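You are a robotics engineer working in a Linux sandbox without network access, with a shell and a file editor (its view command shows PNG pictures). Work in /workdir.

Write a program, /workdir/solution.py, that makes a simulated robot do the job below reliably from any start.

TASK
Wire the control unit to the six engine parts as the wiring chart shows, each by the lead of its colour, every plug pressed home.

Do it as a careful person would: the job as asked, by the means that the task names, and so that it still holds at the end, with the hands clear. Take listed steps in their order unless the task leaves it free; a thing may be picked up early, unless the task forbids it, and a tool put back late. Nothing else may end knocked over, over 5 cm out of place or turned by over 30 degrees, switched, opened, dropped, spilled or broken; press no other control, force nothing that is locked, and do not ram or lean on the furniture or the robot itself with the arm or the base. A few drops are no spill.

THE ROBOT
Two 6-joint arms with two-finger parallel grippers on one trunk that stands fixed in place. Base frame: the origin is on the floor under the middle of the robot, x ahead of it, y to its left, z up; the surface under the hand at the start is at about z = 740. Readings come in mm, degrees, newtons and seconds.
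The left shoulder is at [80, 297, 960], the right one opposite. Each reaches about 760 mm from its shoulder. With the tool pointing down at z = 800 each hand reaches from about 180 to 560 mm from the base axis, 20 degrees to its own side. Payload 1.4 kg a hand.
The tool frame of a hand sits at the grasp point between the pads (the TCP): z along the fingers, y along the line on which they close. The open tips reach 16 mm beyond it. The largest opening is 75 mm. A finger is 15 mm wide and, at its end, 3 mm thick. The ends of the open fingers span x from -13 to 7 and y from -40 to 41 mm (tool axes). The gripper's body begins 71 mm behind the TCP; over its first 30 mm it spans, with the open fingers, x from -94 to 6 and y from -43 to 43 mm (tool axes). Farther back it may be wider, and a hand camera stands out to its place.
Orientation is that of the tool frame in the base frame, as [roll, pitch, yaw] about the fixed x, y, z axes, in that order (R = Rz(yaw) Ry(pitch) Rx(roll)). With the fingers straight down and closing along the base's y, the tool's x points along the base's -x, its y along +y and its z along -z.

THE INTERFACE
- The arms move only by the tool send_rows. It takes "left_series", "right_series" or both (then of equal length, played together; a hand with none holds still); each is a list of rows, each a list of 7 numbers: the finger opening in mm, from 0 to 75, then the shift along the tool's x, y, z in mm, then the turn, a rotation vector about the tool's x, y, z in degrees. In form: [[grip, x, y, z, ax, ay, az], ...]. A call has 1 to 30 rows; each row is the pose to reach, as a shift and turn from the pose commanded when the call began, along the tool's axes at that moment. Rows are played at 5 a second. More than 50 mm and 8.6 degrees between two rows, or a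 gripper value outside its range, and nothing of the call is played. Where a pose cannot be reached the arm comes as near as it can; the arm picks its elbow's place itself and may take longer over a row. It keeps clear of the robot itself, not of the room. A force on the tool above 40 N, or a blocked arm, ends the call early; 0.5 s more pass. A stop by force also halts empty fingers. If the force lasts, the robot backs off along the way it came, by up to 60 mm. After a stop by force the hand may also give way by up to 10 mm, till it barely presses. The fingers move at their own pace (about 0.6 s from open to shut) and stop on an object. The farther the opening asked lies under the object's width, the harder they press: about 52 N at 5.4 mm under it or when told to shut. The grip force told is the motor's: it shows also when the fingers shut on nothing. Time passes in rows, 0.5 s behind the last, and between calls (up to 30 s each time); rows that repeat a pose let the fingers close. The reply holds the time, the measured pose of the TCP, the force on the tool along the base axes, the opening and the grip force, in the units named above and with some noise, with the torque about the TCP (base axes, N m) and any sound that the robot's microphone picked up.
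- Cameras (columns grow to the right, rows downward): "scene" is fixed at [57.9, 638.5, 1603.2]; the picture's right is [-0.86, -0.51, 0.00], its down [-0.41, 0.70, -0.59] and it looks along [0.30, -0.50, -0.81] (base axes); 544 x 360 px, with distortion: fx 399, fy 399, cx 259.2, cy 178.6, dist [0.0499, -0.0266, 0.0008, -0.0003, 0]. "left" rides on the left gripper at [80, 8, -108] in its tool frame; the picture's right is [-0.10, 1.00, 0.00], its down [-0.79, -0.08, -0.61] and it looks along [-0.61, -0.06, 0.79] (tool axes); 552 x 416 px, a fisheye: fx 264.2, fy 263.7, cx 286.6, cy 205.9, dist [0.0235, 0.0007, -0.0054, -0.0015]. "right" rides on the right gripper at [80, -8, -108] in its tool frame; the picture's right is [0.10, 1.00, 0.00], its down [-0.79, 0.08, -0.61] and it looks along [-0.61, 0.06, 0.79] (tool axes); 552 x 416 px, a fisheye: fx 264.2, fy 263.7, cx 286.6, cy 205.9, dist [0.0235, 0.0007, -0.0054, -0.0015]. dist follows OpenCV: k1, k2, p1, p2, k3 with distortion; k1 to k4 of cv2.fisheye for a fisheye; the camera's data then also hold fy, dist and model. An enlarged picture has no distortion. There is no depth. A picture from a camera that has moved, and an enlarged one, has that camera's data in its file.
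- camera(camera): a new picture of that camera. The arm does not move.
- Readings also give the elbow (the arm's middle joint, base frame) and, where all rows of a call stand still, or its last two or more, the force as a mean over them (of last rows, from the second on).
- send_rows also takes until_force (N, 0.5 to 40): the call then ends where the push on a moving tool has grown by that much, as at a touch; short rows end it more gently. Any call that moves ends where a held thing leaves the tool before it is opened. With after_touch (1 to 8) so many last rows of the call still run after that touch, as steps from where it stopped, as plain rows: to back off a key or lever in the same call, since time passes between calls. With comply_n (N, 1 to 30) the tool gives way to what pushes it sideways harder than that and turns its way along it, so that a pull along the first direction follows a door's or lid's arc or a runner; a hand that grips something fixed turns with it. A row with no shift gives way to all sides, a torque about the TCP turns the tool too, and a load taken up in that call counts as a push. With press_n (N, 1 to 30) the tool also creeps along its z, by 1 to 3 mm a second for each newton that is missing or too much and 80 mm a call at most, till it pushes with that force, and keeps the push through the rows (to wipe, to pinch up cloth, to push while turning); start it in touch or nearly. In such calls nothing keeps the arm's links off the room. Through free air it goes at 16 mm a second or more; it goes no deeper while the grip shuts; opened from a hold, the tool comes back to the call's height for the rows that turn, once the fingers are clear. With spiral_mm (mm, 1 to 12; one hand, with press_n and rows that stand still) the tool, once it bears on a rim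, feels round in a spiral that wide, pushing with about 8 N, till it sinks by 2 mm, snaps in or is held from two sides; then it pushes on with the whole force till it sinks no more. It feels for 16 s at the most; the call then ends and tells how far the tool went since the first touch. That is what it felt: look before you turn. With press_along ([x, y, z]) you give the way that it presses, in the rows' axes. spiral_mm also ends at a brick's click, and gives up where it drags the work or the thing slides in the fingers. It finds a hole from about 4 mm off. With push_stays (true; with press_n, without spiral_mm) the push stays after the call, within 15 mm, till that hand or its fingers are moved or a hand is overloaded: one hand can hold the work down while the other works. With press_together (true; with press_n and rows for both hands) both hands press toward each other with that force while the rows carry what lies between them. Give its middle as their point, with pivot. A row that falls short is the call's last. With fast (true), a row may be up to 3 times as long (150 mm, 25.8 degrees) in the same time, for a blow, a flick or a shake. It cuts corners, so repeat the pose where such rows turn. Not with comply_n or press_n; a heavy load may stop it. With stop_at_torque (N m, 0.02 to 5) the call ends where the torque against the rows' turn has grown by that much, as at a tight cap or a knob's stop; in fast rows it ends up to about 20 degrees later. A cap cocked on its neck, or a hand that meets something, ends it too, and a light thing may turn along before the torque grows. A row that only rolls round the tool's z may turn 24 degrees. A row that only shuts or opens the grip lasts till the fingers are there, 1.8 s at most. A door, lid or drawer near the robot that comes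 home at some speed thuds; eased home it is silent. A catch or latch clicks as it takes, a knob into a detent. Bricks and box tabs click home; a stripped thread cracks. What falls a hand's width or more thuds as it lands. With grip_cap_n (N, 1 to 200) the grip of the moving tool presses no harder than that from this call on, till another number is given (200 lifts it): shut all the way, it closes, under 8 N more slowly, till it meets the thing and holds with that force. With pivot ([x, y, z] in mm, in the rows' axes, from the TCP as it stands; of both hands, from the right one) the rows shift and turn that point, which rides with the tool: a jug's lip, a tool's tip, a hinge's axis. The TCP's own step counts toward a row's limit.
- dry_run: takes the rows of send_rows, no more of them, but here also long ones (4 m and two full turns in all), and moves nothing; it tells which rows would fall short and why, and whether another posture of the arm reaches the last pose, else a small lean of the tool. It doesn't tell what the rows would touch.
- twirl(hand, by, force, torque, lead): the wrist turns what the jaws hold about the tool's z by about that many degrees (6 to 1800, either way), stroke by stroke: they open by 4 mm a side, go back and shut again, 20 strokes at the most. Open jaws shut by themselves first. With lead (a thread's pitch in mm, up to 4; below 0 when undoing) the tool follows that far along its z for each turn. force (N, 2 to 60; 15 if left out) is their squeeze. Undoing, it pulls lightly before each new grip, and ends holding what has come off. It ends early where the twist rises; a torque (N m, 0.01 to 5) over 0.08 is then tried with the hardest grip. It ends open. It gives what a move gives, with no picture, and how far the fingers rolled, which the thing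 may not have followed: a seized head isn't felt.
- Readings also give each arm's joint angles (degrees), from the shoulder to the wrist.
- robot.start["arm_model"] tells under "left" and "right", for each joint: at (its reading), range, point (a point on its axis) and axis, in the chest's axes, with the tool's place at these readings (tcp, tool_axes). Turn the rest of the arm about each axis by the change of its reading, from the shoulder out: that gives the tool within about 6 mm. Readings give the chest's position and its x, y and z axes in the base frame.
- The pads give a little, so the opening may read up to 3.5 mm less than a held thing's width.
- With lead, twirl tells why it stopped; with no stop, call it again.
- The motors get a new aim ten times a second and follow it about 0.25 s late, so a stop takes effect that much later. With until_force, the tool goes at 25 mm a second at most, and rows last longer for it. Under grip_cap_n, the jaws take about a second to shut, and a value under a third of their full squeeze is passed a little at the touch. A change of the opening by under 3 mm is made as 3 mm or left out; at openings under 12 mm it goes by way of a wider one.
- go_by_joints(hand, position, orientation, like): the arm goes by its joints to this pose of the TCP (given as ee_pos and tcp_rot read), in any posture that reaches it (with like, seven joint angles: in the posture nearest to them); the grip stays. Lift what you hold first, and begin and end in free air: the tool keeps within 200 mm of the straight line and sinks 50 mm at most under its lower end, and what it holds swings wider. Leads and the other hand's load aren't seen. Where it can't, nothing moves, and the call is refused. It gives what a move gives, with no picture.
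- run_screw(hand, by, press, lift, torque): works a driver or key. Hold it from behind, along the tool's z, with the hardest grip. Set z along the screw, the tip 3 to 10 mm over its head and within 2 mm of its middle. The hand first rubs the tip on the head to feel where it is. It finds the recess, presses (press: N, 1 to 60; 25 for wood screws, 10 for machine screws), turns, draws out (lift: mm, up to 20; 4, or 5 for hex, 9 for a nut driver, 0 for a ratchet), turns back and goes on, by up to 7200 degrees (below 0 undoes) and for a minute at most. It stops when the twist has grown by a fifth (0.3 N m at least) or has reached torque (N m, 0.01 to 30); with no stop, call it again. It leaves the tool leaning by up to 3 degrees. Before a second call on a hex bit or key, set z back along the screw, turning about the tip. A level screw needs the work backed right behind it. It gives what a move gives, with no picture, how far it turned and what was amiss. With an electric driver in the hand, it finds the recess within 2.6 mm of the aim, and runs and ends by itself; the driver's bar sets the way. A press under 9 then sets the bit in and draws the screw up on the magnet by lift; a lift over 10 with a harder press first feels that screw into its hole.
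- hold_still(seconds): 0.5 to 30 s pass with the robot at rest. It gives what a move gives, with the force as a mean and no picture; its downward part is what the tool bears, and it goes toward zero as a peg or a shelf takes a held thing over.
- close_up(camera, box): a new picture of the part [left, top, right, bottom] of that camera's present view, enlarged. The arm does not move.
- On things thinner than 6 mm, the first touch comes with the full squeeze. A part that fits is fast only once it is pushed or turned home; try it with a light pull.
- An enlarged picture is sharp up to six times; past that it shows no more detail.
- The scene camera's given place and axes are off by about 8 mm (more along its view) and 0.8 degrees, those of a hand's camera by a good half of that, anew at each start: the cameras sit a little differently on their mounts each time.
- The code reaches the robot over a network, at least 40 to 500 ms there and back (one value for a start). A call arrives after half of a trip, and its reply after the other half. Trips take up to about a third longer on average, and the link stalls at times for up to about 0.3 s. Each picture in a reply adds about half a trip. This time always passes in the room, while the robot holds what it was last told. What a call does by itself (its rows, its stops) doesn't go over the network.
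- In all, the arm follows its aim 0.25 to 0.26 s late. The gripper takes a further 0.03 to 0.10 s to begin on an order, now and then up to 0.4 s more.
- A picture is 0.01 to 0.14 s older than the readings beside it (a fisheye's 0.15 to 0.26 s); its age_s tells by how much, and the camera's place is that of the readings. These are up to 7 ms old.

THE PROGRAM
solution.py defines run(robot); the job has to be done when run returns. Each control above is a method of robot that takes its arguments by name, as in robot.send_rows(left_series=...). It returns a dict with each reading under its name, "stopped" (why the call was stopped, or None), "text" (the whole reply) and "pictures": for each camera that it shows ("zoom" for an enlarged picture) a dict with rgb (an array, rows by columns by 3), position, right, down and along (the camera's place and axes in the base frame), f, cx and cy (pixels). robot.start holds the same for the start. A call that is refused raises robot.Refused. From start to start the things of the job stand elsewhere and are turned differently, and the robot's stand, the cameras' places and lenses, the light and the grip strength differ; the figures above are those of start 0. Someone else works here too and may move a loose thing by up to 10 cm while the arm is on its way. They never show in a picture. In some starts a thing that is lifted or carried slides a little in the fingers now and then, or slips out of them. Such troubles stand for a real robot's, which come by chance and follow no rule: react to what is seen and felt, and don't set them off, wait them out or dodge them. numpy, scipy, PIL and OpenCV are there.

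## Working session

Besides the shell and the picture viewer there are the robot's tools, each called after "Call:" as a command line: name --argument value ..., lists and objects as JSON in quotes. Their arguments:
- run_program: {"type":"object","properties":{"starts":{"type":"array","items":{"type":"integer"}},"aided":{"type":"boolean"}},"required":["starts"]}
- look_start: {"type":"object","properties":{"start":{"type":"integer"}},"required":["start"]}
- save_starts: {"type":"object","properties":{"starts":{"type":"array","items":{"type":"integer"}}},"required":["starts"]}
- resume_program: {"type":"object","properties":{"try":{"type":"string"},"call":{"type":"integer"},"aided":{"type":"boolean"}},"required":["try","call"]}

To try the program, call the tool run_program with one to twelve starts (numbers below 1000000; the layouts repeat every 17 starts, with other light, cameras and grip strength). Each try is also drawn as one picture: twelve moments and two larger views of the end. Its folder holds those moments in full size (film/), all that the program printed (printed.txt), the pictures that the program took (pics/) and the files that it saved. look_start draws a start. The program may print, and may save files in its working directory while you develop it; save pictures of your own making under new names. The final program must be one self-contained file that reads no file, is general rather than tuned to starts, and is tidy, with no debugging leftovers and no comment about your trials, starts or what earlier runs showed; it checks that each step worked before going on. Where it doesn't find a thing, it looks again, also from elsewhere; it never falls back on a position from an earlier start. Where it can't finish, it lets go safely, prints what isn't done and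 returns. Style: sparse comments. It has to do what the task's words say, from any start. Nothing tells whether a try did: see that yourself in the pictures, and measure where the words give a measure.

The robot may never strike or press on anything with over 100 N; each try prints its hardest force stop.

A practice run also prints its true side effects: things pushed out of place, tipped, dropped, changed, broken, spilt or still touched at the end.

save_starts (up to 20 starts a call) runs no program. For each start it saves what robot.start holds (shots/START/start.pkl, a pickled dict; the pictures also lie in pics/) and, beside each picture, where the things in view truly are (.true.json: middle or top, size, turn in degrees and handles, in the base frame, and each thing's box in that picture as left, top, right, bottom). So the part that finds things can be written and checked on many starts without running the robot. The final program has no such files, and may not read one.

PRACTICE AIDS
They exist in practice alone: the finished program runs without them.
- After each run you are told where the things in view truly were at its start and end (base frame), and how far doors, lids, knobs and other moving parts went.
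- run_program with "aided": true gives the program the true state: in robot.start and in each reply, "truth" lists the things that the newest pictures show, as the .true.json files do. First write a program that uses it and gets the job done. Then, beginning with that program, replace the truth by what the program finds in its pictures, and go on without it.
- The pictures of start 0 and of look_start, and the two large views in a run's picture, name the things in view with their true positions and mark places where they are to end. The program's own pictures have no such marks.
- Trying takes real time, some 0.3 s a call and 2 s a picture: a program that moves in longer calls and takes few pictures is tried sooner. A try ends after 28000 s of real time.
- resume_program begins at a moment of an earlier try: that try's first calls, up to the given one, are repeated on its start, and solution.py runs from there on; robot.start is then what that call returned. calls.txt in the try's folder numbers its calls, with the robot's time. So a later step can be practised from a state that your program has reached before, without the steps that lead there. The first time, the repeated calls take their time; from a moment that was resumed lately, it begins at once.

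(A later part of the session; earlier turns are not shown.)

```bash
cd /workdir && cat src/e_arm.py src/f_room.py src/g_map.py src/h_find.py
```

```text
# ---------------------------------------------------------------- arms

JOINTS = [0, 1, 3, 4, 5, 6]
STIFFNESS = np.array([80, 80, 80, 10, 10, 10]) * 1000.
FRICTION = np.array([.26, .62, .62, .36, .4, .38]) * DEG
# An arm's errors: joint offsets, sag under load, the camera's shift and turn on its mount, a shift of the whole arm.
USUAL_ERRORS = np.r_[np.zeros(7), [.35 * DEG] * 3, np.zeros(11)]
ERROR_SPREAD = np.r_[[.4 * DEG] * 3, [3 * DEG] * 3, [.25 * DEG] * 6, [5.] * 3, [.5 * DEG] * 3, [20.] * 3]


class Arm:
    """One arm: its kinematics, what is known of its errors, and its motion.

    Joint angles are the motors' readings; poses are true ones unless named otherwise."""

    def __init__(self, robot, name):
        self.robot, self.name = robot, name
        self.side = 1 if name == 'left' else -1
        model = robot.start['arm_model'][name]
        points = np.array(model['point'])[JOINTS] + robot.start['chest position']
        self.signs = np.array([-self.side, 1, 1, 1, -self.side, -self.side])
        self.zero = np.array([0, 0, 0, 0, 90, 0])
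        self.limits = np.sort(self.angles(np.array(model['range']).T), 0)
        q = self.angles(model['at'])
        self.base = np.r_[points[0, :2], points[1, 2]]
        self.offset = norm(points[1] - self.base)
        self.upper, self.fore = norm(np.diff(points[1:4], axis=0))
        self.crook = q[1] + q[2] - np.arccos((points[3, 2] - points[2, 2]) / self.fore)
        self.link = (points[4] - points[3]) @ about(2, q[0]) @ about(1, q[1:4].sum()) @ Z
        self.reach = np.zeros(3)
        wrist = self.forward(q)
        self.reach = apply(inv(wrist), np.add(model['tcp'], robot.start['chest position'])) * (1, 0, 1)
        self.errors = USUAL_ERRORS.copy()
        self.gain = None
        self.read(robot.start)
        self.aim = self.q.copy()
        self.grip, self.synced, self.way = 75., False, np.zeros(6)
        self.partner, self.sounds = None, ''
        self.lens = View(robot.start['pictures'][name], self)
        self.given_mount = inv(self.forward(self.q)) @ self.lens.reported
        table = apply(inv(self.lens.reported), np.mgrid[240:450:5, -200:400:5, TABLE:TABLE + 1].reshape(3, -1).T)
        self.gain = WOOD / np.median(sample(self.lens.rgb, self.lens.project(table[self.lens.sees(table, 8.)])), 0)

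    def angles(self, degrees):
        return (np.asarray(degrees, float)[..., JOINTS] - self.zero) * self.signs * DEG

    def chain(self, q):
        """The tool's pose and each joint's point and axis."""
        R = about(2, q[0])
        shoulder = self.base + R[:, 0] * self.offset
        elbow = shoulder + R @ about(1, q[1])[:, 2] * self.upper
        pitch = elbow + R @ about(1, q[1] + q[2] - self.crook)[:, 2] * self.fore
        link = R @ about(1, q[1] + q[2] + q[3])
        wrist = pitch + link[:, 2] * self.link
        tool = link @ about(0, q[4]) @ about(2, q[5])
        return (frame(tool, wrist + tool @ self.reach), np.array([self.base, shoulder, elbow, pitch, wrist, wrist]),
                np.array([Z, R[:, 1], R[:, 1], R[:, 1], link[:, 0], tool[:, 2]]))

    def forward(self, q):
        return self.chain(q)[0]

    def jacobian(self, q, point):
        _, points, axes = self.chain(q)
        return np.r_[np.cross(axes, point - points).T, axes.T]

    def inverse(self, T):
        wrist = T[:3, 3] - T[:3, :3] @ self.reach - self.base
        azimuth = np.arctan2(wrist[1], wrist[0])
        M = about(2, -azimuth) @ T[:3, :3]
        pitch = np.arctan2(M[0, 2], M[2, 2]) % (2 * np.pi)
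        out = np.hypot(*wrist[:2]) - self.offset - self.link * np.sin(pitch)
        up = wrist[2] - self.link * np.cos(pitch)
        cosine = (out ** 2 + up ** 2 - self.upper ** 2 - self.fore ** 2) / (2 * self.upper * self.fore)
        bend = np.arccos(np.clip(cosine, -1, 1))
        lift = np.arctan2(out, up) - np.arctan2(self.fore * np.sin(bend), self.upper + self.fore * np.cos(bend))
        elbow = bend + self.crook
        return np.array([azimuth, lift, elbow, pitch - lift - elbow, -np.arcsin(np.clip(M[1, 2], -1, 1)),
                         np.arctan2(M[1, 0], M[1, 1])])

    def room(self, q):
        """The least angle left to a joint's limit, to a stretched elbow or to the robot's own body."""
        return min((q - self.limits[0]).min(), (self.limits[1] - q).min(), q[2] - self.crook - 14 * DEG,
                   146 * DEG - q[2], 61 * DEG + self.side * q[0])

    def motor(self, T):
        """The middle of the motor that stands out ahead of the wrist."""
        _, points, axes = self.chain(self.inverse(T))
        return points[4] - 75 * axes[4]

    def loads(self, q):
        T, points, axes = self.chain(q)
        lever = T[:3, 3] - T[:3, :3] @ self.reach / 2 - points
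        return (axes[:, 1] * lever[:, 0] - axes[:, 0] * lever[:, 1]) / 400

    def bent(self, q):
        return self.errors[:6] + self.errors[6:12] * self.loads(q)

    def true_pose(self, q):
        return shifted(self.forward(q + self.bent(q)), self.errors[18:])

    def solve(self, T):
        q = self.inverse(shifted(T, -self.errors[18:]))
        return q - self.bent(q - self.bent(q))

    @property
    def pose(self):
        return self.true_pose(self.q)

    @property
    def mount(self):
        return frame(turn(self.errors[15:18]) @ self.given_mount[:3, :3], self.given_mount[:3, 3] + self.errors[12:15])

    def read(self, reply):
        turned = Rotation.from_euler('xyz', reply[self.name + '_tcp_rot'], degrees=True).as_matrix()
        self.q = self.inverse(frame(turned, reply[self.name + '_ee_pos']))
        self.width = reply[self.name + '_width']
        self.force = np.array(reply[self.name + '_force'])
        self.readings = [float(angle) for angle in reply[self.name + '_joint angles']]

    def call(self, control, **arguments):
        try:
            reply = getattr(self.robot, control)(**arguments)
        except self.robot.Refused as refusal:
            raise Trouble(f'the {self.name} arm refused: {refusal}') from None
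        self.sounds += str(reply.get('heard') or '')
        if reply.get('heard'): log('HEARD', reply['heard'])
        return reply

    def heard(self, sound):
        """Whether this sound has come since the last time of asking."""
        came, self.sounds = sound in self.sounds, self.sounds.replace(sound, '')
        return came

    def play(self, aims, grip=None, **options):
        """Commands these joint angles, one a row."""
        self.grip = self.grip if grip is None else grip
        aims = [step for a, b in zip([self.aim] + aims, aims) for step in self.steps(a, b, 40)]
        for first in range(0, len(aims), 30):
            part, start = aims[first:first + 30], self.forward(self.aim)
            rows = [[float(v) for v in (self.grip, *difference(start, self.forward(q)) / (1, 1, 1, DEG, DEG, DEG))] for q in part]
            reply = self.call('send_rows', **{self.name + '_series': rows}, **options)
            self.read(reply)
            self.aim = part[-1].copy()
            if reply['stopped'] or 'out of reach' in reply['text']:
                for arm in (self, self.partner) if reply['stopped'] else (self,):
                    arm.read(reply)
                    arm.aim, arm.synced = arm.q.copy(), False
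                raise Trouble(f'the {self.name} arm stopped short: {reply["stopped"] or "out of reach"}')

    def sync(self):
        """Rows count from the commanded pose, so after a stop it is set anew, in free air."""
        T = self.forward(self.q)
        turned = Rotation.from_matrix(T[:3, :3]).as_euler('xyz', degrees=True)
        q = self.q
        reply = self.call('go_by_joints', hand=self.name, position=T[:3, 3].tolist(), orientation=turned.tolist(), like=self.readings)
        self.read(reply)
        self.aim, self.synced = q, not reply['stopped']

    def steps(self, start, end, stride):
        """Joint angles from start to end, with the tool moving by stride (mm) at most."""
        move = difference(self.forward(start), self.forward(end))
        count = int(max(norm(move[:3]), 300 * norm(move[3:]), 300 * np.abs(end - start).max()) / stride) + 1
        return [start + (end - start) * k / count for k in range(1, count + 1)]

    def follow(self, path, grip=None, stride=30., rest=0):
        """Moves through these joint angles, aiming ahead by what friction holds each joint back."""
        aims, at = [], self.q
        for q in path:
            self.way = np.where(np.abs(q - at) > .3 * DEG, np.sign(q - at), self.way)
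            aims += [step + self.way * FRICTION for step in self.steps(at, q, stride)]
            at = q
        self.play(aims + aims[-1:] * rest, grip)

    def glide(self, T, grip=None, stride=5.):
        q = self.solve(T)
        if self.room(q) < -2 * DEG:
            raise Trouble(f'the {self.name} arm cannot reach that far')
        self.follow([q], grip, stride)

    def creep(self, shift, stride=3.):
        """Shifts the command without turning it, so that joints which keep their direction keep their lag."""
        start, count = self.forward(self.aim), int(norm(shift) / stride) + 1
        self.play([self.inverse(shifted(start, shift * k / count)) for k in range(1, count + 1)])

    def settle(self, point):
        """Creeps on down to a point, unless something is in the way."""
        for _ in range(3):
            miss = point - self.pose[:3, 3]
            if norm(miss * (1, 1, 1.6)) < 2.5 or self.pose[2, 3] - self.true_pose(self.aim)[2, 3] > 14:
                break
            self.creep(miss)

    def leaning(self, q, point, force):
        """The aim at which the soft joints, standing at q, press a point of the tool with this force."""
        return q + self.jacobian(q, apply(self.forward(q), point))[:3].T @ force / STIFFNESS

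    def set_grip(self, grip, force=200):
        self.play([self.aim] * 4, grip, grip_cap_n=force)

    def look(self):
        return View(self.call('camera', camera=self.name)['pictures'][self.name], self)

    def zoom(self, point, half):
        """An enlarged picture of what lies within half (mm) of a point in the camera frame."""
        u, v = self.lens.project(np.asarray(point, float))
        reach = max(half * self.lens.f[0] / norm(point), 44)
        width, height = self.lens.size
        u, v = np.clip(u, reach, width - reach), np.clip(v, reach, height - reach)
        box = [int(round(value)) for value in (u - reach, v - reach, u + reach, v + reach)]
        return View(self.call('close_up', camera=self.name, box=box)['pictures']['zoom'], self)


class Calibration:
    """The bench's place and both arms' errors, from every sight of the bench so far."""

    PLAY = .15 * DEG

    def __init__(self, arms):
        self.arms, self.sights, self.fingers = arms, [], {}
        self.bench = None

    def count(self, arm):
        return sum(sight[0] is arm for sight in self.sights)

    def add(self, view, T, information):
        if self.bench is None:
            seen = view.pose @ T
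            self.bench = frame(turn(Z * heading_of(seen)), (*seen[:2, 3], TABLE + SOCKET_HEIGHT))
        covariance = 2 * np.linalg.inv(information + 1e-6 * np.eye(6))
        covariance[4, 4] += (1.5 * DEG) ** 2
        self.sights.append((view.arm, view.q, T, covariance))
        self.update(4 if self.count(view.arm) < 6 else 1)

    def update(self, rounds):
        size = len(USUAL_ERRORS)
        for _ in range(rounds):
            spread = np.r_[1e3, 1e3, 1, ERROR_SPREAD, ERROR_SPREAD]
            A = np.diag(1 / spread ** 2)
            b = np.concatenate([np.zeros(3)] + [USUAL_ERRORS - arm.errors for arm in self.arms]) / spread ** 2
            for n, arm in enumerate(self.arms):
                own = 3 + n * size + np.arange(size)
                for J, r, weight in self.evidence(arm):
                    index = np.r_[:3, own]
                    A[np.ix_(index, index)] += J.T @ weight @ J
                    b[index] += J.T @ weight @ r
            step = np.linalg.solve(A, b)
            self.bench = frame(turn(Z * step[2]) @ self.bench[:3, :3], self.bench[:3, 3] + (*step[:2], 0))
            for arm, change in zip(self.arms, step[3:].reshape(2, -1)):
                arm.errors = arm.errors + change

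    def evidence(self, arm):
        """Each measurement's derivatives (by the bench's place and the arm's errors), misfit and weight."""
        q = arm.lens.q
        read = arm.forward(q)[:3, 3]
        joints = arm.jacobian(q, read)[:3]
        yield (np.c_[np.zeros((3, 3)), joints, joints * arm.loads(q), np.zeros((3, 6)), np.eye(3)],
               read - arm.true_pose(q)[:3, 3], np.eye(3) / 6 ** 2)
        if arm in self.fingers:
            yield np.eye(24)[15:18], self.fingers[arm] - arm.mount[:3, 3], np.eye(3) / .3 ** 2
        for q, T, covariance in (sight[1:] for sight in self.sights if sight[0] is arm):
            tool = arm.true_pose(q)
            camera = tool @ arm.mount
            seen, axes = camera @ T, tool[:3, :3]
            back = np.kron(np.eye(2), seen[:3, :3].T)
            joints = back @ arm.jacobian(q + arm.bent(q), seen[:3, 3] - arm.errors[18:])
            mount = back @ np.block([[axes, np.cross(axes.T, seen[:3, 3] - camera[:3, 3]).T], [np.zeros((3, 3)), axes]])
            weight = np.linalg.inv(covariance + self.PLAY ** 2 * joints @ joints.T)
            r = difference(seen, self.bench)
            yield (np.c_[-back[:, [0, 1, 5]], joints, joints * arm.loads(q), mount, back[:, :3]], r,
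                   weight / (1 + r @ weight @ r / 30 * (self.count(arm) > 5)))


# ---------------------------------------------------------------- what the hands must keep clear of

BENCH_BOXES = [((8, -445, -46), (125, 445, -40)), ((14, -400, -40), (120, 400, 35)), ((20, -420, -40), (120, 400, 54)),
               ((30, -290, -40), (100, -226, 68)), ((36, 336, -40), (100, 392, 128)), ((140, -230, -46), (300, 230, 500))]
BENCH_BOXES += [((0, y - 12, -9), (14, y + 12, 9)) for y in SOCKETS.values()]
ROBOT_BOX = ((-300, -450, 0), (160, 450, 905))
MOTOR_RADIUS = 40.


def gripper_points(width):
    """Points on the hand's surface, fingertips first."""
    points = []
    for z in (16, 11, 5, -3, -12, -20, -32, -45, -54, -62):
        far, thick = (np.interp(-z, [-cut[0] for cut in FINGER], [cut[k] for cut in FINGER]) for k in (1, 2))
        points += [(x, side * (width / 2 + y), z) for side in (1, -1) for y in (0, thick)
                   for x in np.linspace(7, far, 3 if z > -15 else 6)]
    for (x0, y0, z0), (x1, y1, z1) in (((-94, -44, -210), (7, 44, -70)), CAMERA_BODY):
        points += list(np.mgrid[x0:x1:5j, y0:y1:5j, z0:z1:5j].reshape(3, -1).T)
    return np.array(points)


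class Room:
    """The fixed things round the hands, and the plugs that are home."""

    def __init__(self, calibration):
        self.calibration, self.seated, self.hands = calibration, {}, {}

    @property
    def bench(self):
        return self.calibration.bench

    def socket(self, name, gap=0.):
        """A plug's pose with its body this far from the socket."""
        return self.bench @ frame(p=(-BODY[0] - gap, SOCKETS[name], 0))

    def free_sockets(self, colour):
        return [name for name in CHART[colour] if name not in self.seated]

    def on_table(self, place, height=0.):
        """A place on the map as a point in the base frame."""
        return apply(self.bench, (*place, height - SOCKET_HEIGHT))

    def mapped(self, point):
        return apply(inv(self.bench), point)[..., :2]

    def seated_plugs(self):
        return [frame(p=(-BODY[0], SOCKETS[name], 0)) for name in self.seated]

    def hand(self, T, width):
        if width not in self.hands:
            self.hands[width] = gripper_points(width)
        return apply(T, self.hands[width])

    def clearance(self, arm, T, width):
        """The gap between the hand and the room; the fingers alone may come down to the table."""
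        points, motor = self.hand(T, round(width)), arm.motor(T)
        gap = min(box_distance(points, *ROBOT_BOX).min(), points[-250:, 2].min() - TABLE - 4, motor[2] - MOTOR_RADIUS - TABLE, 40)
        if self.bench is None:
            return gap
        points, motor = apply(inv(self.bench), points), apply(inv(self.bench), motor)
        boxes = np.array(BENCH_BOXES + [((-36, SOCKETS[name] - 10, -7), (0, SOCKETS[name] + 10, 7)) for name in self.seated])
        return min(box_distance(points[points[:, 0] > -90, None], boxes[:, 0], boxes[:, 1]).min(initial=gap),
                   box_distance(motor, boxes[:, 0], boxes[:, 1]).min() - MOTOR_RADIUS)

    def strand_gap(self, T):
        """The gap between the open fingers and the cables that hang from seated plugs."""
        fingers = apply(inv(self.bench), self.hand(T, 34)[:-250])
        strands = [(x, SOCKETS[name], z) for name in self.seated for x, z in ((-36, 0), (-48, -2), (-60, -6), (-72, -13), (-84, -22))]
        return norm(fingers[:, None] - np.reshape(strands, (-1, 3))).min(initial=100)

    def above(self, arm, T, level, back):
        """Joint angles for a pose raised toward a level, drawn in to the shoulder where reach runs out."""
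        near = self.bench is not None and apply(inv(self.bench), T[:3, 3])[0] > -120
        rise, inward = max(TABLE + level - T[2, 3], 0), unit((arm.base - T[:3, 3]) * (1, 1, 0))
        for share in (1, .8, .6, .4, .2) if rise or back * near else ():
            for pull in (0, 25, 50, 80):
                q = arm.solve(shifted(T, Z * rise * share - X * back * near + inward * min(pull, rise * share / 2)))
                if arm.room(q) > 2 * DEG:
                    return [q]
        return []

    def route(self, arm, goal, width, heights):
        """Joint angles that lead to the goal: up to the first height, across to the second, and down."""
        start, end = arm.pose, arm.solve(goal)
        needed = min(12, self.clearance(arm, start, width) - 1, self.clearance(arm, goal, width) - 1)
        lowest = min(start[2, 3], goal[2, 3], TABLE + min(heights) - 20) - 2
        routes = []
        for extra in (0, 40, 90, 150):
            for back in (0, 35, 80):
                path = self.above(arm, start, heights[0] + extra, back) + self.above(arm, goal, heights[1] + extra, back) + [end]
                poses = [arm.true_pose(q) for a, b in zip([arm.q] + path, path) for q in arm.steps(a, b, 20)]
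                margin = min(min(self.clearance(arm, T, width) - needed, T[2, 3] - lowest) for T in poses)
                if margin >= 0:
                    return path
                routes.append((margin, path))
        margin, path = max(routes, key=lambda route: route[0])
        if margin < min(-6, -needed):
            raise Trouble(f'no clear way for the {arm.name} arm')
        return path


# ---------------------------------------------------------------- leads on the table

CELL = 2.
CELLS = np.moveaxis(np.mgrid[-380:140:CELL, -680:680:CELL], 0, -1)
NEAR_EDGE, TABLE_END = -305., 615.
CABLE_RADIUS = 2.3
LEAD = 490.
STRIDE = 5.
# The way in which a thin cable shifts the wood's colour, and how far that may be off, in degrees.
TINTS = {'red': (-15, 22), 'orange': (36, 22), 'yellow': (100, 25), 'green': (165, 30), 'blue': (245, 35), 'white': (243, 30)}


def edge_gap(places):
    return np.minimum(places[..., 0] - NEAR_EDGE, TABLE_END - np.abs(places[..., 1]))


def bench_gap(places):
    return box_distance(places, (0, -452), (400, 452))


def on_map(image, places):
    return sample(image, (places[..., 1::-1] - CELLS[0, 0, ::-1]) / CELL)


def distances(mask):
    return CELL * cv2.distanceTransform(np.uint8(~mask), cv2.DIST_L2, 3).clip(0, 200)


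def bearing(v):
    return np.arctan2(v[..., 1], v[..., 0])


def compass(angle):
    return np.stack([np.cos(angle), np.sin(angle)], -1)


def disc(radius):
    r = int(radius / CELL + 1)
    weights = ramp(norm(np.moveaxis(np.mgrid[-r:r + 1, -r:r + 1], 0, -1)) * CELL, radius + 1, radius - 1)
    return (weights / weights.sum()).astype(np.float32)


def tints(rgb):
    """How much each pixel of a flat picture is tinted toward each lead's colour, against the wood round it."""
    logs, wood = np.log(np.maximum(rgb, 0) + 8), np.float32(likeness(rgb, 'wood') > .9)[..., None]
    ground = cv2.GaussianBlur(np.dstack([logs * wood, wood]), (0, 0), 9) + 1e-3 * np.r_[np.log(WOOD + 8), 1]
    red, green, blue = np.moveaxis(cv2.GaussianBlur(logs, (0, 0), .6) - ground[..., :3] / ground[..., 3:], -1, 0)
    way, size = np.arctan2(green - blue, red - green), np.hypot(green - blue, red - green)
    masks = {colour: ramp(size, .07, .26) * ramp(np.abs(wrap(way - angle * DEG)), (off + 10) * DEG, (off - 6) * DEG)
             for colour, (angle, off) in TINTS.items()}
    masks['white'] *= ramp(red + green, -.1, .15)
    masks['blue'] *= ramp(red - blue, -.25, -.6) * ramp(red, 0, -.15)
    return {colour: np.float32(mask) for colour, mask in masks.items()}


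def trace(mask, start, headings, length):
    """The smooth path from a plug's middle that keeps best to a cable."""
    ridge = cv2.GaussianBlur(mask, (0, 0), .9)
    ridge = np.minimum(1.3 * ridge, 1) - .5 * cv2.GaussianBlur(mask, (0, 0), 4)
    bends = np.array([0, 5, -5, 11, -11, 20, -20]) * DEG
    paths, scores = np.tile(start[:2], (len(headings), 1, 1)), np.zeros(len(headings))
    for step in range(int(length / STRIDE)):
        options = bends[:3] if step < 5 else bends
        ahead = (headings[:, None] + options).ravel()
        places = paths[:, -1].repeat(len(options), 0) + STRIDE * compass(ahead)
        gains = (scores[:, None] - 2.5 * options ** 2).ravel() + on_map(ridge, places) * (step > 3)
        order = np.argsort(-gains)
        _, first = np.unique(np.rint(np.c_[places / 2.5, wrap(ahead) / .15])[order] @ (1e6, 1e3, 1), return_index=True)
        keep = order[np.sort(first)[:500]]
        paths, headings, scores = np.concatenate([paths[keep // len(options)], places[keep, None]], 1), ahead[keep], gains[keep]
    return paths[0]


class Survey:
    """The table from above, in the bench frame, pieced together from wide pictures."""

    def __init__(self, room):
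        self.room, self.range = room, np.full(CELLS.shape[:2], 620.)
        self.cables, self.bodies = ({colour: np.zeros(CELLS.shape[:2], np.float32) for colour in CHART} for _ in range(2))

    def add(self, view):
        T = inv(view.pose) @ self.room.bench
        points = apply(T, np.dstack([CELLS, np.full(CELLS.shape[:2], CABLE_RADIUS - SOCKET_HEIGHT)]))
        nearer = (norm(points) < self.range) & (np.minimum(edge_gap(CELLS), bench_gap(CELLS)) > -5)
        nearer[nearer] = view.sees(points[nearer], 6.)
        rgb, eye = sample(view.rgb, view.project(points)), inv(T)[:3, 3]
        self.range[nearer] = norm(points)[nearer]
        for colour, tint in tints(rgb).items():
            body = likeness(rgb, colour) * (ramp(tint, .2, .6) if colour == 'white' else 1)
            for name in set(CHART[colour]) & set(self.room.seated):
                plug = np.array([-BODY[0], SOCKETS[name]])
                body[norm(CELLS - plug - (plug - eye[:2]) * SOCKET_HEIGHT / eye[2]) < 24] = 0
            self.cables[colour][nearer], self.bodies[colour][nearer] = tint[nearer], body[nearer]

    def blobs(self, colour):
        """Where plugs of a colour may lie, the likeliest first."""
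        mask = self.bodies[colour]
        full = cv2.filter2D(mask, -1, disc(10)) - .6 * np.maximum(cv2.filter2D(mask, -1, disc(34)) - .3, 0)
        full = cv2.GaussianBlur(full, (0, 0), 1.5)
        peaks = (full == cv2.dilate(full, np.ones((11, 11), np.uint8))) & (full > .4)
        return sorted(zip(full[peaks], CELLS[peaks]), key=lambda blob: -blob[0])

    def clutter(self, colours):
        return np.max([self.cables[colour] for colour in colours] + [np.zeros_like(self.range, np.float32)], 0)

    def gaps(self, colours):
        """How far each place is from leads of these colours."""
        count, labels, stats, _ = cv2.connectedComponentsWithStats(np.uint8(self.clutter(colours) > .5))
        return distances((labels > 0) & (stats[labels, cv2.CC_STAT_AREA] > 12))

    def legs(self, colour):
        """From each loose plug of a colour, the path of its cable to a little past the middle."""
        mask, found = self.cables[colour], []
        for full, place in self.blobs(colour)[:4]:
            path = trace(mask, place, np.arange(0, 360, 10) * DEG, LEAD / 2 + 15)
            found.append((full + on_map(mask, path[5:30]).mean(), path))
        found.sort(key=lambda leg: -leg[0])
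        log('legs', colour, [(score, path[0]) for score, path in found if score > .9])
        return [path for score, path in found if score > 1][:len(self.room.free_sockets(colour))]


# ---------------------------------------------------------------- finding loose plugs

def attitude(T):
    """A plug's heading, pitch and roll, with whichever face is up taken as its top."""
    heading, pitch, roll = Rotation.from_matrix(T[:3, :3]).as_euler('ZYX')
    return heading, pitch, wrap(2 * roll) / 2


def underside(T):
    return T[2, 3] - np.abs(T[2, :3]) @ (BODY - 1.5) - 1.5


ALONG = -5.
BESIDE = np.stack(np.meshgrid(np.arange(-44., 36, 2), (1, -1), (13., 16, 19, 22), (-4.5, 3, 9), indexing='ij'), -1)
BESIDE = np.stack([BESIDE[..., 0], BESIDE[..., 1] * BESIDE[..., 2], BESIDE[..., 3]], -1)


class Plug:
    """A loose plug, and what lies beside it, as seen in enlarged pictures."""

    def __init__(self, colour, place):
        self.colour, self.place, self.pose, self.sights = colour, place, None, []

    def look(self, arm, reach):
        """Looks for the plug within reach of its last place and tells whether it is there."""
        camera = arm.pose @ arm.mount
        view = arm.zoom(apply(inv(camera), self.place), 38 + reach)
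        starts, fits = list(match_lying(view, self.place, self.colour, reach)), []
        if self.pose is not None:
            T = inv(camera) @ self.pose
            starts.append(Patch(view, T[:3, 3], self.colour).match(T, 4))
        for (score, T), bonus in zip(starts, (.1, 0, .05)):
            fit, share = fit_plug(view, T, self.colour, [4, 4, 4, .08, .08, .1])
            fits.append((score + share + bonus, score, share, camera @ fit))
        _, score, share, pose = max(fits, key=lambda fit: fit[0])
        log('inspect', self.colour, score, share, pose[:3, 3], np.array(attitude(pose)) / DEG)
        if score + share < .55 or share < .35:
            return False
        if self.pose is not None and (norm(pose[:3, 3] - self.place) > 12 or pose[:3, 0] @ self.pose[:3, 0] < .9):
            self.sights = []
        self.pose, self.place = pose, pose[:3, 3]
        points = apply(frame(about(2, heading_of(pose)), self.place), BESIDE.reshape(-1, 3))
        inside, own, eye = apply(inv(camera), points), apply(inv(pose), points), apply(inv(pose), camera[:3, 3])
        rgb = sample(view.rgb, view.project(inside))
        filled = np.max([likeness(rgb, colour) for colour in (*CHART, 'dark')], 0) > .5
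        behind = own + 3 * (own - eye)
        seen = view.sees(inside, 1.5) & ~np.any([hidden(behind, eye, solid, 1.5) for solid in (BODY_SOLID, TAIL_SOLID, NOSE_SOLID)], 0)
        self.sights.append(np.where(seen, filled, 2).reshape(BESIDE.shape[:-1]))
        return True

    def landing(self):
        """How crowded the plug is, where along it the fingers best come down, and how much higher they must stay."""
        filled = (np.min(self.sights, 0) == 1).mean(2).max(1)
        x = BESIDE[:, 0, 0, 0, 0] - ALONG
        crowding, offset = min((filled[np.abs(x - offset) < 8, 1:].max() + .2 * bool(offset) + abs(offset) / 200, offset)
                               for offset in (0, -10, -18, -28, 12, 20, 28))
        return crowding, offset, 4. * (filled[(x > min(offset, 0) - 8) & (x < max(offset, 0) + 8), 0].max() > .3)

    def covered(self):
        """Whether a cable may lie over the plug's front."""
        return (np.min(self.sights, 0) == 1)[np.abs(BESIDE[:, 0, 0, 0, 0] - 8) < 16, ..., 1:].mean() > .03
```

```bash
cd /workdir && cat src/i_plan.py src/j_lay.py
```

```text
# ---------------------------------------------------------------- choosing grasps

OPENING = 34.
NOSE = X * 20
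TIPS = np.array([(x, y, 16) for x in (7, -4.3) for y in (-OPENING / 2, OPENING / 2)])


def on_edge(pose):
    return abs(attitude(pose)[2]) > 55 * DEG


class Grasp:
    """A way to take a plug by its sides: the tool tilted back over the cable or, reversed, over the nose."""

    def __init__(self, tilt, reverse, lean):
        self.tilt, self.reverse, self.lean = tilt * DEG, reverse, lean * DEG
        self.cost = abs(tilt - 31) / 8 + abs(lean) / 8
        flat = lying(X, 0)
        self.held = inv(self.tool(flat)) @ flat @ frame(about(0, self.lean))
        self.name = tilt, reverse, lean

    def tool(self, pose):
        heading, pitch, roll = attitude(pose)
        roll = np.clip(wrap(4 * roll) / 4 if on_edge(pose) else roll, -25 * DEG, 25 * DEG)
        R = about(2, heading) @ about(1, pitch) @ about(0, roll + self.lean) @ tool_axes(np.pi * self.reverse, self.tilt)
        place = apply(pose, X * ALONG) - R[:, 2] * 9
        return frame(R, (*place[:2], underside(pose) + 1.2 - (TIPS @ R[2]).min()))


class Roll:
    """A way to take a plug that lies on edge: the upper finger of a leaning hand tips it over into the jaws."""

    WIDTH = 24.

    def __init__(self, tilt, lean):
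        self.upright = Grasp(tilt, False, 0)
        self.tilt, self.reverse, self.lean = tilt * DEG, False, lean * DEG
        self.cost, self.held = self.upright.cost + 1 + (42 - abs(lean)) / 8, self.upright.held
        self.name = tilt, 'roll', lean

    def tool(self, pose):
        heading, pitch, roll = attitude(pose)
        axes, side = about(2, heading) @ about(1, pitch), np.sign(self.lean)
        R = axes @ about(0, self.lean) @ tool_axes(0, self.tilt)
        top = pose[:3, 3] + axes @ about(0, wrap(4 * roll) / 4) @ (-6.5, 2.5 * side, BODY[1])
        return frame(R, top - R @ (7, side * self.WIDTH / 2, 16))

    def stroke(self, pose):
        """The fingertip's way across the table till the plug lies square to the jaws."""
        heading, _, roll = attitude(pose)
        side = np.sign(self.lean)
        return about(2, heading) @ Y * side * 19 * (np.pi / 2 - abs(self.lean) + side * wrap(4 * roll) / 4)


ROLLS = [Roll(tilt, side * lean) for tilt in (31, 38, 23) for lean in (42, 36, 30) for side in (1, -1)]
GRASPS = sorted((Grasp(tilt, reverse, lean) for tilt in (31, 38, 23, 12) for reverse in (False, True) for lean in (0, 10, -10, 20, -20)),
                key=lambda grasp: grasp.cost)
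FORWARD = [grasp for grasp in GRASPS if not grasp.reverse and not grasp.lean]


def relaxed(place, other):
    """How a plug comes to lie at a place, with its lead looping toward the robot and on to its other end."""
    gap = min(norm((place - other)[:2]), LEAD - 60) / 2
    bend = (place + other) / 2 - X * np.sqrt((LEAD / 2) ** 2 - gap ** 2)
    return lying(place, np.arctan2(place[1] - bend[1], place[0] - bend[0]))


class Planner:
    def __init__(self, room, arms):
        self.room, self.arms, self.known = room, arms, {}

    def reaches(self, arm, T, margin=4.):
        return min(arm.room(arm.solve(shifted(T, Z * rise))) for rise in (0, 48)) > margin * DEG

    def serves(self, arm, name, held, margin=6.):
        """Whether the arm can press a plug held like this into that socket."""
        T = self.room.socket(name) @ inv(held)
        q = arm.solve(T)
        pressing = arm.leaning(q, apply(held, NOSE), self.room.bench[:3, 0] * 28)
        return (arm.room(q) > margin * DEG and arm.room(pressing) > -4 * DEG
                and self.room.clearance(arm, T, OPENING) > -2 and self.room.clearance(arm, T, 2 * BODY[1]) > -1)

    def servers(self, *names):
        if names not in self.known:
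            self.known[names] = [(arm, grasp) for arm in self.arms for grasp in FORWARD
                                 if any(self.serves(arm, name, grasp.held) for name in names)]
        return self.known[names]

    def within_reach(self, servers, pose, swings=(0, 25, -25)):
        """Whether one of these arms can take a plug that lies about so."""
        return any(all(self.reaches(arm, grasp.tool(pose @ frame(about(2, swing * DEG)))) for swing in swings) for arm, grasp in servers)

    def outlooks(self, name, active):
        """Arms and tool poses from which a socket is seen from aside."""
        for slant in (60, 45, 25):
            for arm in (active, active.partner):
                for heading in np.array([-slant, slant]) * arm.side * DEG:
                    eye = apply(self.room.socket(name), (*-195 * compass(heading), 175))
                    for tilt in (20, 30, 40):
                        R = tool_axes(heading_of(self.room.bench) + heading, tilt * DEG)
                        T = frame(R, eye - R @ arm.mount[:3, 3])
                        if arm.room(arm.solve(T)) > 4 * DEG and self.room.clearance(arm, T, 75) > 15:
                            yield arm, T
                            break

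    def options(self, plug, other):
        """Ways to take a plug: their cost, the arm, the grasp and the socket, or None to lay it down anew."""
        names, later = self.room.free_sockets(plug.colour), {}
        for name in names:
            socket, rest = self.room.socket(name, 30)[:3, 3], [free for free in names if free != name]
            later[name] = norm(socket - plug.place) / 400
            if rest and other is not None:
                bend = apply(plug.pose, -X * LEAD / 2)
                sweep, passed = (wrap(bearing(point - bend) - heading_of(plug.pose)) for point in (socket, other.place))
                crossed = (passed > 0) == (SOCKETS[name] > SOCKETS[rest[0]])
                later[name] += (1.5 * crossed + 5 * ramp(sweep * np.sign(passed) - abs(passed), -15 * DEG, 0) + 4 * ramp(norm(socket - other.place), 280, 420)
                                + 3 * (not self.within_reach(self.servers(*rest), other.pose, (0, 10, -10))) - 2 * other.landing()[0])
        crowding = 8 * plug.landing()[0]
        for arm in self.arms:
            for grasp in GRASPS + ROLLS * bool(on_edge(plug.pose)):
                T = grasp.tool(plug.pose)
                poses = [T, grasp.upright.tool(plug.pose)] if grasp in ROLLS else [T]
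                if not all(self.reaches(arm, pose) for pose in poses):
                    continue
                gap = min(self.room.clearance(arm, pose, OPENING) for pose in poses)
                if gap < 2:
                    continue
                cost = (crowding + grasp.cost + 3 * ramp(gap, 10, 2) + 2 * ramp(arm.room(arm.solve(T)), 15 * DEG, 0)
                        + 5 * ramp(self.room.strand_gap(T), 18, 4))
                for name in names if not grasp.reverse and on_edge(plug.pose) == (grasp in ROLLS) else ():
                    if self.serves(arm, name, grasp.held):
                        stretch = ramp(arm.room(arm.solve(self.room.socket(name) @ inv(grasp.held))), 25 * DEG, 0)
                        yield cost + later[name] + 2 * stretch, arm, grasp, name
                yield cost + 12 + 3 * grasp.reverse, arm, grasp, None

    def resting_place(self, arm, plug, held, other, gaps, earlier):
        """Where this arm should lay a plug so that it can be taken straight to a socket.

        gaps is the free room on the table and earlier the places where the plug lay badly before."""
        names, bench = self.room.free_sockets(plug.colour), self.room.bench
        servers, goal = self.servers(*names), np.mean([self.room.socket(name)[:3, 3] for name in names], 0)
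        strands = np.array([SOCKETS[name] for name in self.room.seated] + [1e3])
        loops = [loop_area(colour) for colour in CHART if not self.room.free_sockets(colour)]
        choices = []
        for spot in np.mgrid[-175:-69:15, -450:451:15, 0:1].reshape(3, -1).T:
            place = apply(bench, spot)
            pose = relaxed(place, other)
            free = np.mean([on_map(gaps, self.room.mapped(apply(pose, X * x))) for x in (-15, 0, 12)])
            cost = (4 * ramp(free, 36, 10) + 3 * ramp(np.abs(strands - spot[1]).min(), 50, 20) + abs(spot[0] + 90) / 60
                    + norm(place - goal) / 400 + 20 * ramp(norm(place - other), 300, 420) + 2 * ramp(norm(place - other), 70, 30)
                    + 2 * sum(ramp(norm(spot[:2] - before), 90, 20) for before in earlier[:-1])
                    + 4 * sum(ramp(box_distance(spot[:2], *loop), 30, -15) for loop in loops))
            choices += [(cost + abs(swing) / 15, pose, swing) for swing in (0, 25, -25, 50, -50, 80, -80)]
        fallback = None
        for _, pose, swing in sorted(choices, key=lambda choice: choice[0]):
            heading = heading_of(pose) + swing * DEG
            for pitch in (0, 12 * DEG):
                laid = lying(pose[:3, 3], heading, pitch, np.pi / 2 * (abs(held[1, 1]) < .7))
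                T = max((laid @ frame(about(0, flip)) @ inv(held) for flip in (0, np.pi)), key=lambda T: -T[2, 2])
                if self.reaches(arm, T) and self.room.clearance(arm, T, OPENING) > 6:
                    fallback = T if fallback is None else fallback
                    if self.within_reach(servers, lying(pose[:3, 3], heading_of(pose) + swing * DEG / 2)):
                        return T
                    break
        if fallback is None:
            raise Trouble(f'no place to lay the {plug.colour} plug')
        return fallback


# ---------------------------------------------------------------- moving leads by their cables

ORDER = ['red', 'blue', 'green', 'yellow', 'white', 'orange']
PINCH_OPENING = 22.
PINCH_POINT = np.array([2., 0, 13])
HAIRPIN = 225.
SPLAY = 33.
Move = namedtuple('Move', 'colour pinch path plugs passing')


def loop_area(colour):
    """The part of the map that a lead needs for being wired."""
    ys = [SOCKETS[name] for name in CHART[colour]]
    return (-np.sqrt(LEAD ** 2 - np.ptp(ys) ** 2) / 2 + 10, min(ys) - 20), (0, max(ys) + 20)


def within(places, area):
    return ramp(box_distance(places, *area), 10, -40)


def covered(view, room, colour, stretch):
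    """Over what length a stretch of cable is hidden in an enlarged picture. A plug counts as half hidden."""
    if len(stretch) < 5:
        return 4.
    across = unit(np.gradient(stretch, axis=0))[:, ::-1] * (1, -1)
    places = stretch[:, None] + np.arange(-8, 8.1, .5)[:, None] * across[:, None]
    points = apply(inv(view.pose) @ room.bench, np.dstack([places, np.full(places.shape[:2], 4 - SOCKET_HEIGHT)]))
    widths = gaussian_filter1d(likeness(sample(view.rgb, view.project(points)), colour).sum(1), 1)
    return ramp(widths, .7 * min(np.percentile(widths, 70), 10) + .1, 0).sum()


def dangling(room, arm, stops):
    """Joint angles that hold a cable at these points and headings, the tool swung outward as far as needed."""
    path = []
    for point, heading in stops:
        azimuth = bearing(point - arm.base)
        for swing in (*range(0, 56, 5), -10, -20):
            R = tool_axes(azimuth, swing * DEG) @ about(2, azimuth - heading)
            T = frame(R, point - R @ PINCH_POINT)
            q = arm.solve(T)
            if arm.room(q) > (8 if 0 <= swing < 40 else 4) * DEG and room.clearance(arm, T, PINCH_OPENING) > 8:
                path.append(q)
                break
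        else:
            return None
    return path


def levelled(arm, start, end):
    """Joint angles from start to end on which a swinging hand does not dip."""
    shares = np.linspace(0, 1, 5)
    poses = [arm.true_pose(start + (end - start) * share) for share in shares]
    heights = np.array([apply(T, PINCH_POINT)[2] for T in poses])
    dips = np.maximum(np.interp(shares, (0, 1), heights[[0, -1]]) - heights, 0)
    return [arm.solve(shifted(T, Z * dip)) for T, dip in zip(poses, dips)][1:]


class Pinch:
    """A way to take a lead by its cable, so many steps along a leg from the plug."""

    def __init__(self, room, arm, leg, step, heading, tilt, plugs):
        self.arm, self.shape, self.length = arm, leg[step - 2:step + 3], step * STRIDE
        self.place, self.point = leg[step], room.on_table(leg[step])
        self.heading, self.toward = heading_of(room.bench) + heading, unit(room.on_table(plugs) - self.point)
        self.angle = wrap(bearing(self.toward) - self.heading)
        R = tool_axes(self.heading, tilt)
        corner = (7, 0, 16) if tilt > 0 else (-4.3, 0, 16)
        self.pose = frame(R, self.point - R @ corner - np.sign(tilt) * 4 * np.r_[compass(self.heading), 0])


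class Layouts:
    """Every way to lay a lead out: where the pinch ends, and the heading from there to the plugs."""

    def __init__(self, length, splay):
        grid = np.mgrid[-280:36:15, -590:591:15, 0:360:10].reshape(3, -1).T
        end, heading = grid[:, :2].astype(float), wrap(grid[:, 2] * DEG)
        keep = (box_distance(end + (length + 15) * compass(heading), (-255, -570), (-50, 570)) < 0) & (bench_gap(end) > 45)
        self.length, self.end, self.heading = length, end[keep], heading[keep]
        self.plugs = self.places(length + np.array([-30, -5, 20]), (-splay - 12, -splay + 10, splay - 10, splay + 12))
        self.whole = np.concatenate([self.plugs, self.places(np.linspace(0, length - 50, 6), (-.8 * splay, .8 * splay))], 1)
        self.middle = self.plugs.mean(1)
        self.exposure = (2 * ramp(np.minimum(edge_gap(self.whole), bench_gap(self.whole)).min(1), 30, 0)
                         + 5 * ramp(edge_gap(self.plugs).min(1), 55, 10))

    def places(self, alongs, sides):
        ahead, left = compass(self.heading), compass(self.heading + np.pi / 2)
        return np.stack([self.end + along * ahead + side * left for along in alongs for side in sides], 1)

    def in_base(self, room, along):
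        return self.places([along], [0])[:, 0] @ room.bench[:2, :2].T + room.bench[:2, 3]

    def overlap(self, gaps):
        near = ramp(on_map(gaps, self.whole), 25, 5)
        return near.mean(1) + near.max(1) / 2


class Mover:
    """Plans how a loose lead is lifted by its middle and laid out elsewhere, or the free end of one that is plugged in."""

    def __init__(self, planner, survey):
        self.planner, self.room, self.survey = planner, planner.room, survey
        self.legs = {colour: survey.legs(colour) for colour in CHART if self.room.free_sockets(colour)}
        self.loose = [colour for colour, legs in self.legs.items() if legs and len(self.room.free_sockets(colour)) == 2]

    def course(self, colour):
        """A loose lead's legs from their plugs' noses on, in steps of a millimetre."""
        for leg in self.legs[colour]:
            leg = np.r_[[leg[0] + unit(leg[0] - leg[4]) * NOSE[0]], leg]
            lengths = np.r_[0, NOSE[0] + STRIDE * np.arange(len(leg) - 1)]
            yield np.stack([np.interp(np.arange(lengths[-1]), lengths, axis) for axis in leg.T], -1)

    def crossings(self, a, b):
        """Where two leads meet, with the stretch of each one's cable round that place."""
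        def stretch(leg, k):
            return leg[max(k - 25, 48):k + 26] if k > 44 else []

        found = []
        for one in self.course(a):
            radii = np.interp(np.arange(len(one)), (0, 10, 30, 36), (3, 7, 7, 1.25))
            for two in self.course(b):
                apart = norm(one[:, None] - two) - radii[:, None] - radii
                while apart.min() < 0:
                    i, j = np.unravel_index(apart.argmin(), apart.shape)
                    if all(norm(one[i] - place) > 20 for place, _, _ in found):
                        found.append((one[i], stretch(one, i), stretch(two, j)))
                    apart[max(i - 30, 0):i + 31] = np.inf
        return found

    def must_cross(self, colour):
        """The last leads wait at the right: one from the start, the other before any loop blocks the middle."""
        earlier = self.earlier(colour)
        return bool(earlier) and (colour == ORDER[-1] or colour == ORDER[-2] and loop_area(earlier[0])[0][1] < 0)

    def earlier(self, colour):
        return [other for other in ORDER[:ORDER.index(colour)] if other in self.legs]

    def needed(self, colour):
        """The parts of the map that a waiting lead has to keep out of, the most pressing first."""
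        areas = [loop_area(other) for other in self.earlier(colour)]
        return [((-400, areas[-1][0][1]), (200, 700))] if self.must_cross(colour) else areas

    def blockers(self, colour):
        """The loose leads that have to go before this one is wired."""
        shares = {other: within(np.vstack(self.legs[other]), self.needed(other)[0] if self.must_cross(other) else loop_area(colour)).mean()
                  for other in reversed(ORDER) if other in self.loose and other != colour}
        log('blockers', [share for share in shares.items() if share[1] > 0])
        return [other for other, share in shares.items() if share > .2]

    def pinches(self, arm, colour, avoid):
        """The best pinch with the plugs to the tool's left, and the best with them to its right, and their costs."""
        own, gaps = self.survey.cables[colour], self.survey.gaps(set(CHART) - {colour})
        wanted, span = (LEAD / 2, 170) if colour in self.loose else (90, 70)
        sites = []
        for leg in self.legs[colour]:
            seen = on_map(own, leg)
            for step in range(9, len(leg) - 2):
                place, off, along = leg[step], abs(step * STRIDE - wanted), bearing(leg[step + 2] - leg[step - 2])
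                if off <= span and seen[step - 2:step + 3].mean() > .45 and seen[5:step].mean() > .5:
                    beside = leg[step - 1:step + 2, None] + np.array([-15, -10, 10, 15])[:, None] * compass(along + np.pi / 2)
                    sites.append((off / 20 + 9 * ramp(on_map(gaps, place), 24, 8) + 5 * on_map(own, beside).max()
                                  + 9 * ramp(min(edge_gap(place), bench_gap(place) - 6), 14, 2)
                                  + 4 * sum(norm(place - other) < 25 for other in avoid), leg, step, along))
        best, plugs = {}, np.mean([leg[0] for leg in self.legs[colour]], 0)
        for cost, leg, step, along in sorted(sites, key=lambda site: site[0]):
            for heading in (along, along + np.pi):
                for tilt in (10, 2, 20, 30, -8, -16):
                    pinch, price = Pinch(self.room, arm, leg, step, heading, tilt * DEG, plugs), cost + abs(tilt - 10) / 20
                    if (price < best.get(pinch.angle > 0, [np.inf])[0] and self.planner.reaches(arm, pinch.pose, 3)
                            and self.room.clearance(arm, pinch.pose, PINCH_OPENING) > 5):
                        best[pinch.angle > 0] = price, pinch
        return best.values()

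    def peel(self, pinch, length):
        """Stops that lift a lead off the table without dragging its plugs far."""
        for share in (1, .6, .3, 0):
            stops = [(pinch.point + pinch.toward * length * ahead * share + Z * min(length + 78, 370) * rise, pinch.heading)
                     for ahead, rise in ((0, .12), (.2, .4), (.45, .7), (.65, 1))]
            for (point, _), gap in zip(stops, (35, 60, 70, 70)):
                point[0] = np.clip(point[0], self.room.bench[0, 3] + NEAR_EDGE + gap, self.room.bench[0, 3] - gap)
            if dangling(self.room, pinch.arm, stops):
                return stops
        return None

    def laying(self, pinch, angle, top, end, heading, length):
        """Stops from the lifted lead on: across, then down and backward so that it comes to lie straight."""
        heading, end = heading_of(self.room.bench) + heading, self.room.on_table(end)
        down = [(end + np.r_[compass(heading) * ahead, rise], heading - angle) for ahead, rise in
                ((length + 15, top[2] - TABLE), (length + 15, length + 40), (.75 * length, .72 * length), (.2 * length, .25 * length), (0, 12))]
        azimuths = [bearing(top + (down[0][0] - top) * k / 3 - pinch.arm.base) for k in range(4)]
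        twists = wrap(np.array([pinch.heading - azimuths[0], down[0][1] - azimuths[3]]))
        return [(top + (down[0][0] - top) * k / 3, azimuths[k] + np.interp(k, (0, 3), twists)) for k in (1, 2)] + down

    def layout_cost(self, colour, layouts, staged):
        """The cost of lying so: ready to be wired, or waiting clear of the leads that come earlier."""
        others, earlier = set(CHART) - {colour}, self.earlier(colour)
        gaps, middle = self.survey.gaps(others), layouts.middle
        sockets = np.array([(-35, SOCKETS[name]) for name in self.room.free_sockets(colour)])
        far = norm(middle[:, None] - sockets)
        cost = layouts.exposure + (2 if staged else 4) * layouts.overlap(gaps) + 6 * layouts.overlap(self.survey.gaps(earlier))
        if not staged:
            needed = [within(layouts.whole, area).mean(1) for area in self.needed(colour)] + [0 * cost]
            away = (layouts.whole[..., 1].mean(1) + TABLE_END) / 80 if self.must_cross(colour) else far.mean(1) / 400
            return (cost + away + 14 * needed[0] + 12 * np.max(needed, 0) + 2 * ramp(on_map(gaps, layouts.end), 40, 10)
                    + 3 * ramp(edge_gap(layouts.whole).min(1), 45, 5))
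        room = on_map(gaps, layouts.plugs)
        cost += (6 * ramp(room, 24, 2).mean(1) + 2 * ramp(room.min(1), 20, 0) + 4 * ramp(layouts.plugs[..., 0].max(1), -60, -20)
                 + 2 * ramp(np.abs(layouts.heading), 45 * DEG, 120 * DEG) + 8 * ramp(far.max(1), 280, 580) + far.min(1) / 200)
        for other in others - set(self.legs):
            cost += 10 * ramp(box_distance(layouts.plugs, *loop_area(other)).min(1), 30, -15)
        for name in set(CHART[colour]) & set(self.room.seated):
            start, slack = np.array([-60, SOCKETS[name]]), LEAD - layouts.length
            cost += (50 * ramp(np.maximum(norm(middle - start) + 40, norm(layouts.end - start)), slack - 110, slack - 60)
                     + 3 * ramp(norm(middle - start) - norm(layouts.end - start), 0, -layouts.length)
                     + 5 * ramp(np.abs(middle[:, 1] - start[1]), 80, 30))
        return cost

    def passing_cost(self, colour, layouts, arm):
        """The cost of lying so that this arm can take the lead over."""
        gaps = self.survey.gaps(set(CHART) - {colour})
        reach = layouts.in_base(self.room, 0) - arm.base[:2]
        return (6 + layouts.exposure + 3 * layouts.overlap(gaps) + 4 * ramp(on_map(gaps, layouts.end), 40, 10)
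                + 30 * ramp(np.abs(norm(reach) - 340), 90, 120) + 30 * ramp(-arm.side * bearing(reach), 44 * DEG, 54 * DEG))

    def wirable(self, colour, middle, heading):
        """Whether plugs that lie so can be taken straight to their sockets."""
        names = sorted(self.room.free_sockets(colour), key=SOCKETS.get)
        places = [middle + side * SPLAY * (len(names) - 1) * compass(heading + np.pi / 2) for side in (-1, 1)]
        return all(self.planner.within_reach(self.planner.servers(name), lying(self.room.on_table(place), heading_of(self.room.bench) + heading), (0, 15, -15))
                   for name, place in zip(names, places))

    def routes(self, pinch, layouts, costs, whole, limit):
        """For each side to which the lead may be laid, the layouts that the arm seems to reach, the cheapest first."""
        arm, found = pinch.arm, []
        flips = whole and layouts.length < HAIRPIN + 32 and abs(np.sin(pinch.angle)) > .7
        reaches = [layouts.in_base(self.room, along) - arm.base[:2] for along in (0, layouts.length + 15)]
        for angle, extra in ((pinch.angle, 0), (-pinch.angle, 1))[:1 + flips]:
            possible = np.all([(np.abs(norm(reach) - middle) < span) & (arm.side * bearing(reach) > -55 * DEG)
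                               & (np.abs(wrap(layouts.heading - angle - bearing(reach))) < 110 * DEG)
                               for reach, middle, span in zip(reaches, (340, 380), (125, 190))], 0)
            found += [(costs[index] + extra, index, angle) for index in np.nonzero(possible & (costs + extra < limit))[0]]
        return sorted(found)[:2500]

    def plan(self, colour, staged, may_pass, avoid):
        """The best move of a lead, or None. It may end short of its aim, where the other arm takes the lead over."""
        best, lowest, whole = None, 36, colour in self.loose
        for arm in self.planner.arms:
            for price, pinch in self.pinches(arm, colour, avoid):
                length = HAIRPIN + abs(pinch.length - LEAD / 2) if whole else pinch.length
                lift = self.peel(pinch, length)
                if not lift:
                    continue
                layouts = Layouts(length, SPLAY * whole)
                for passing in (False, True)[:1 + (may_pass and whole)]:
                    costs = self.passing_cost(colour, layouts, arm.partner) if passing else self.layout_cost(colour, layouts, staged)
                    for cost, index, angle in self.routes(pinch, layouts, costs + price * (1 - .5 * passing), whole, lowest):
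                        end, heading, middle = layouts.end[index], layouts.heading[index], layouts.middle[index]
                        path = ((passing or not staged or self.wirable(colour, middle, heading))
                                and dangling(self.room, arm, self.laying(pinch, angle, lift[-1][0], end, heading, length)[::-1]))
                        if path:
                            pinch.goal = end, heading / DEG, length, price, cost, pinch.angle / DEG, angle / DEG
                            best, lowest = Move(colour, pinch, dangling(self.room, arm, lift) + path[::-1], middle, passing), cost
                            break
        return best

    def idle(self, move):
        """Whether a move would leave a lead about where it is."""
        return not move.passing and norm(np.mean([leg[0] for leg in self.legs[move.colour]], 0) - move.plugs) < 40
```

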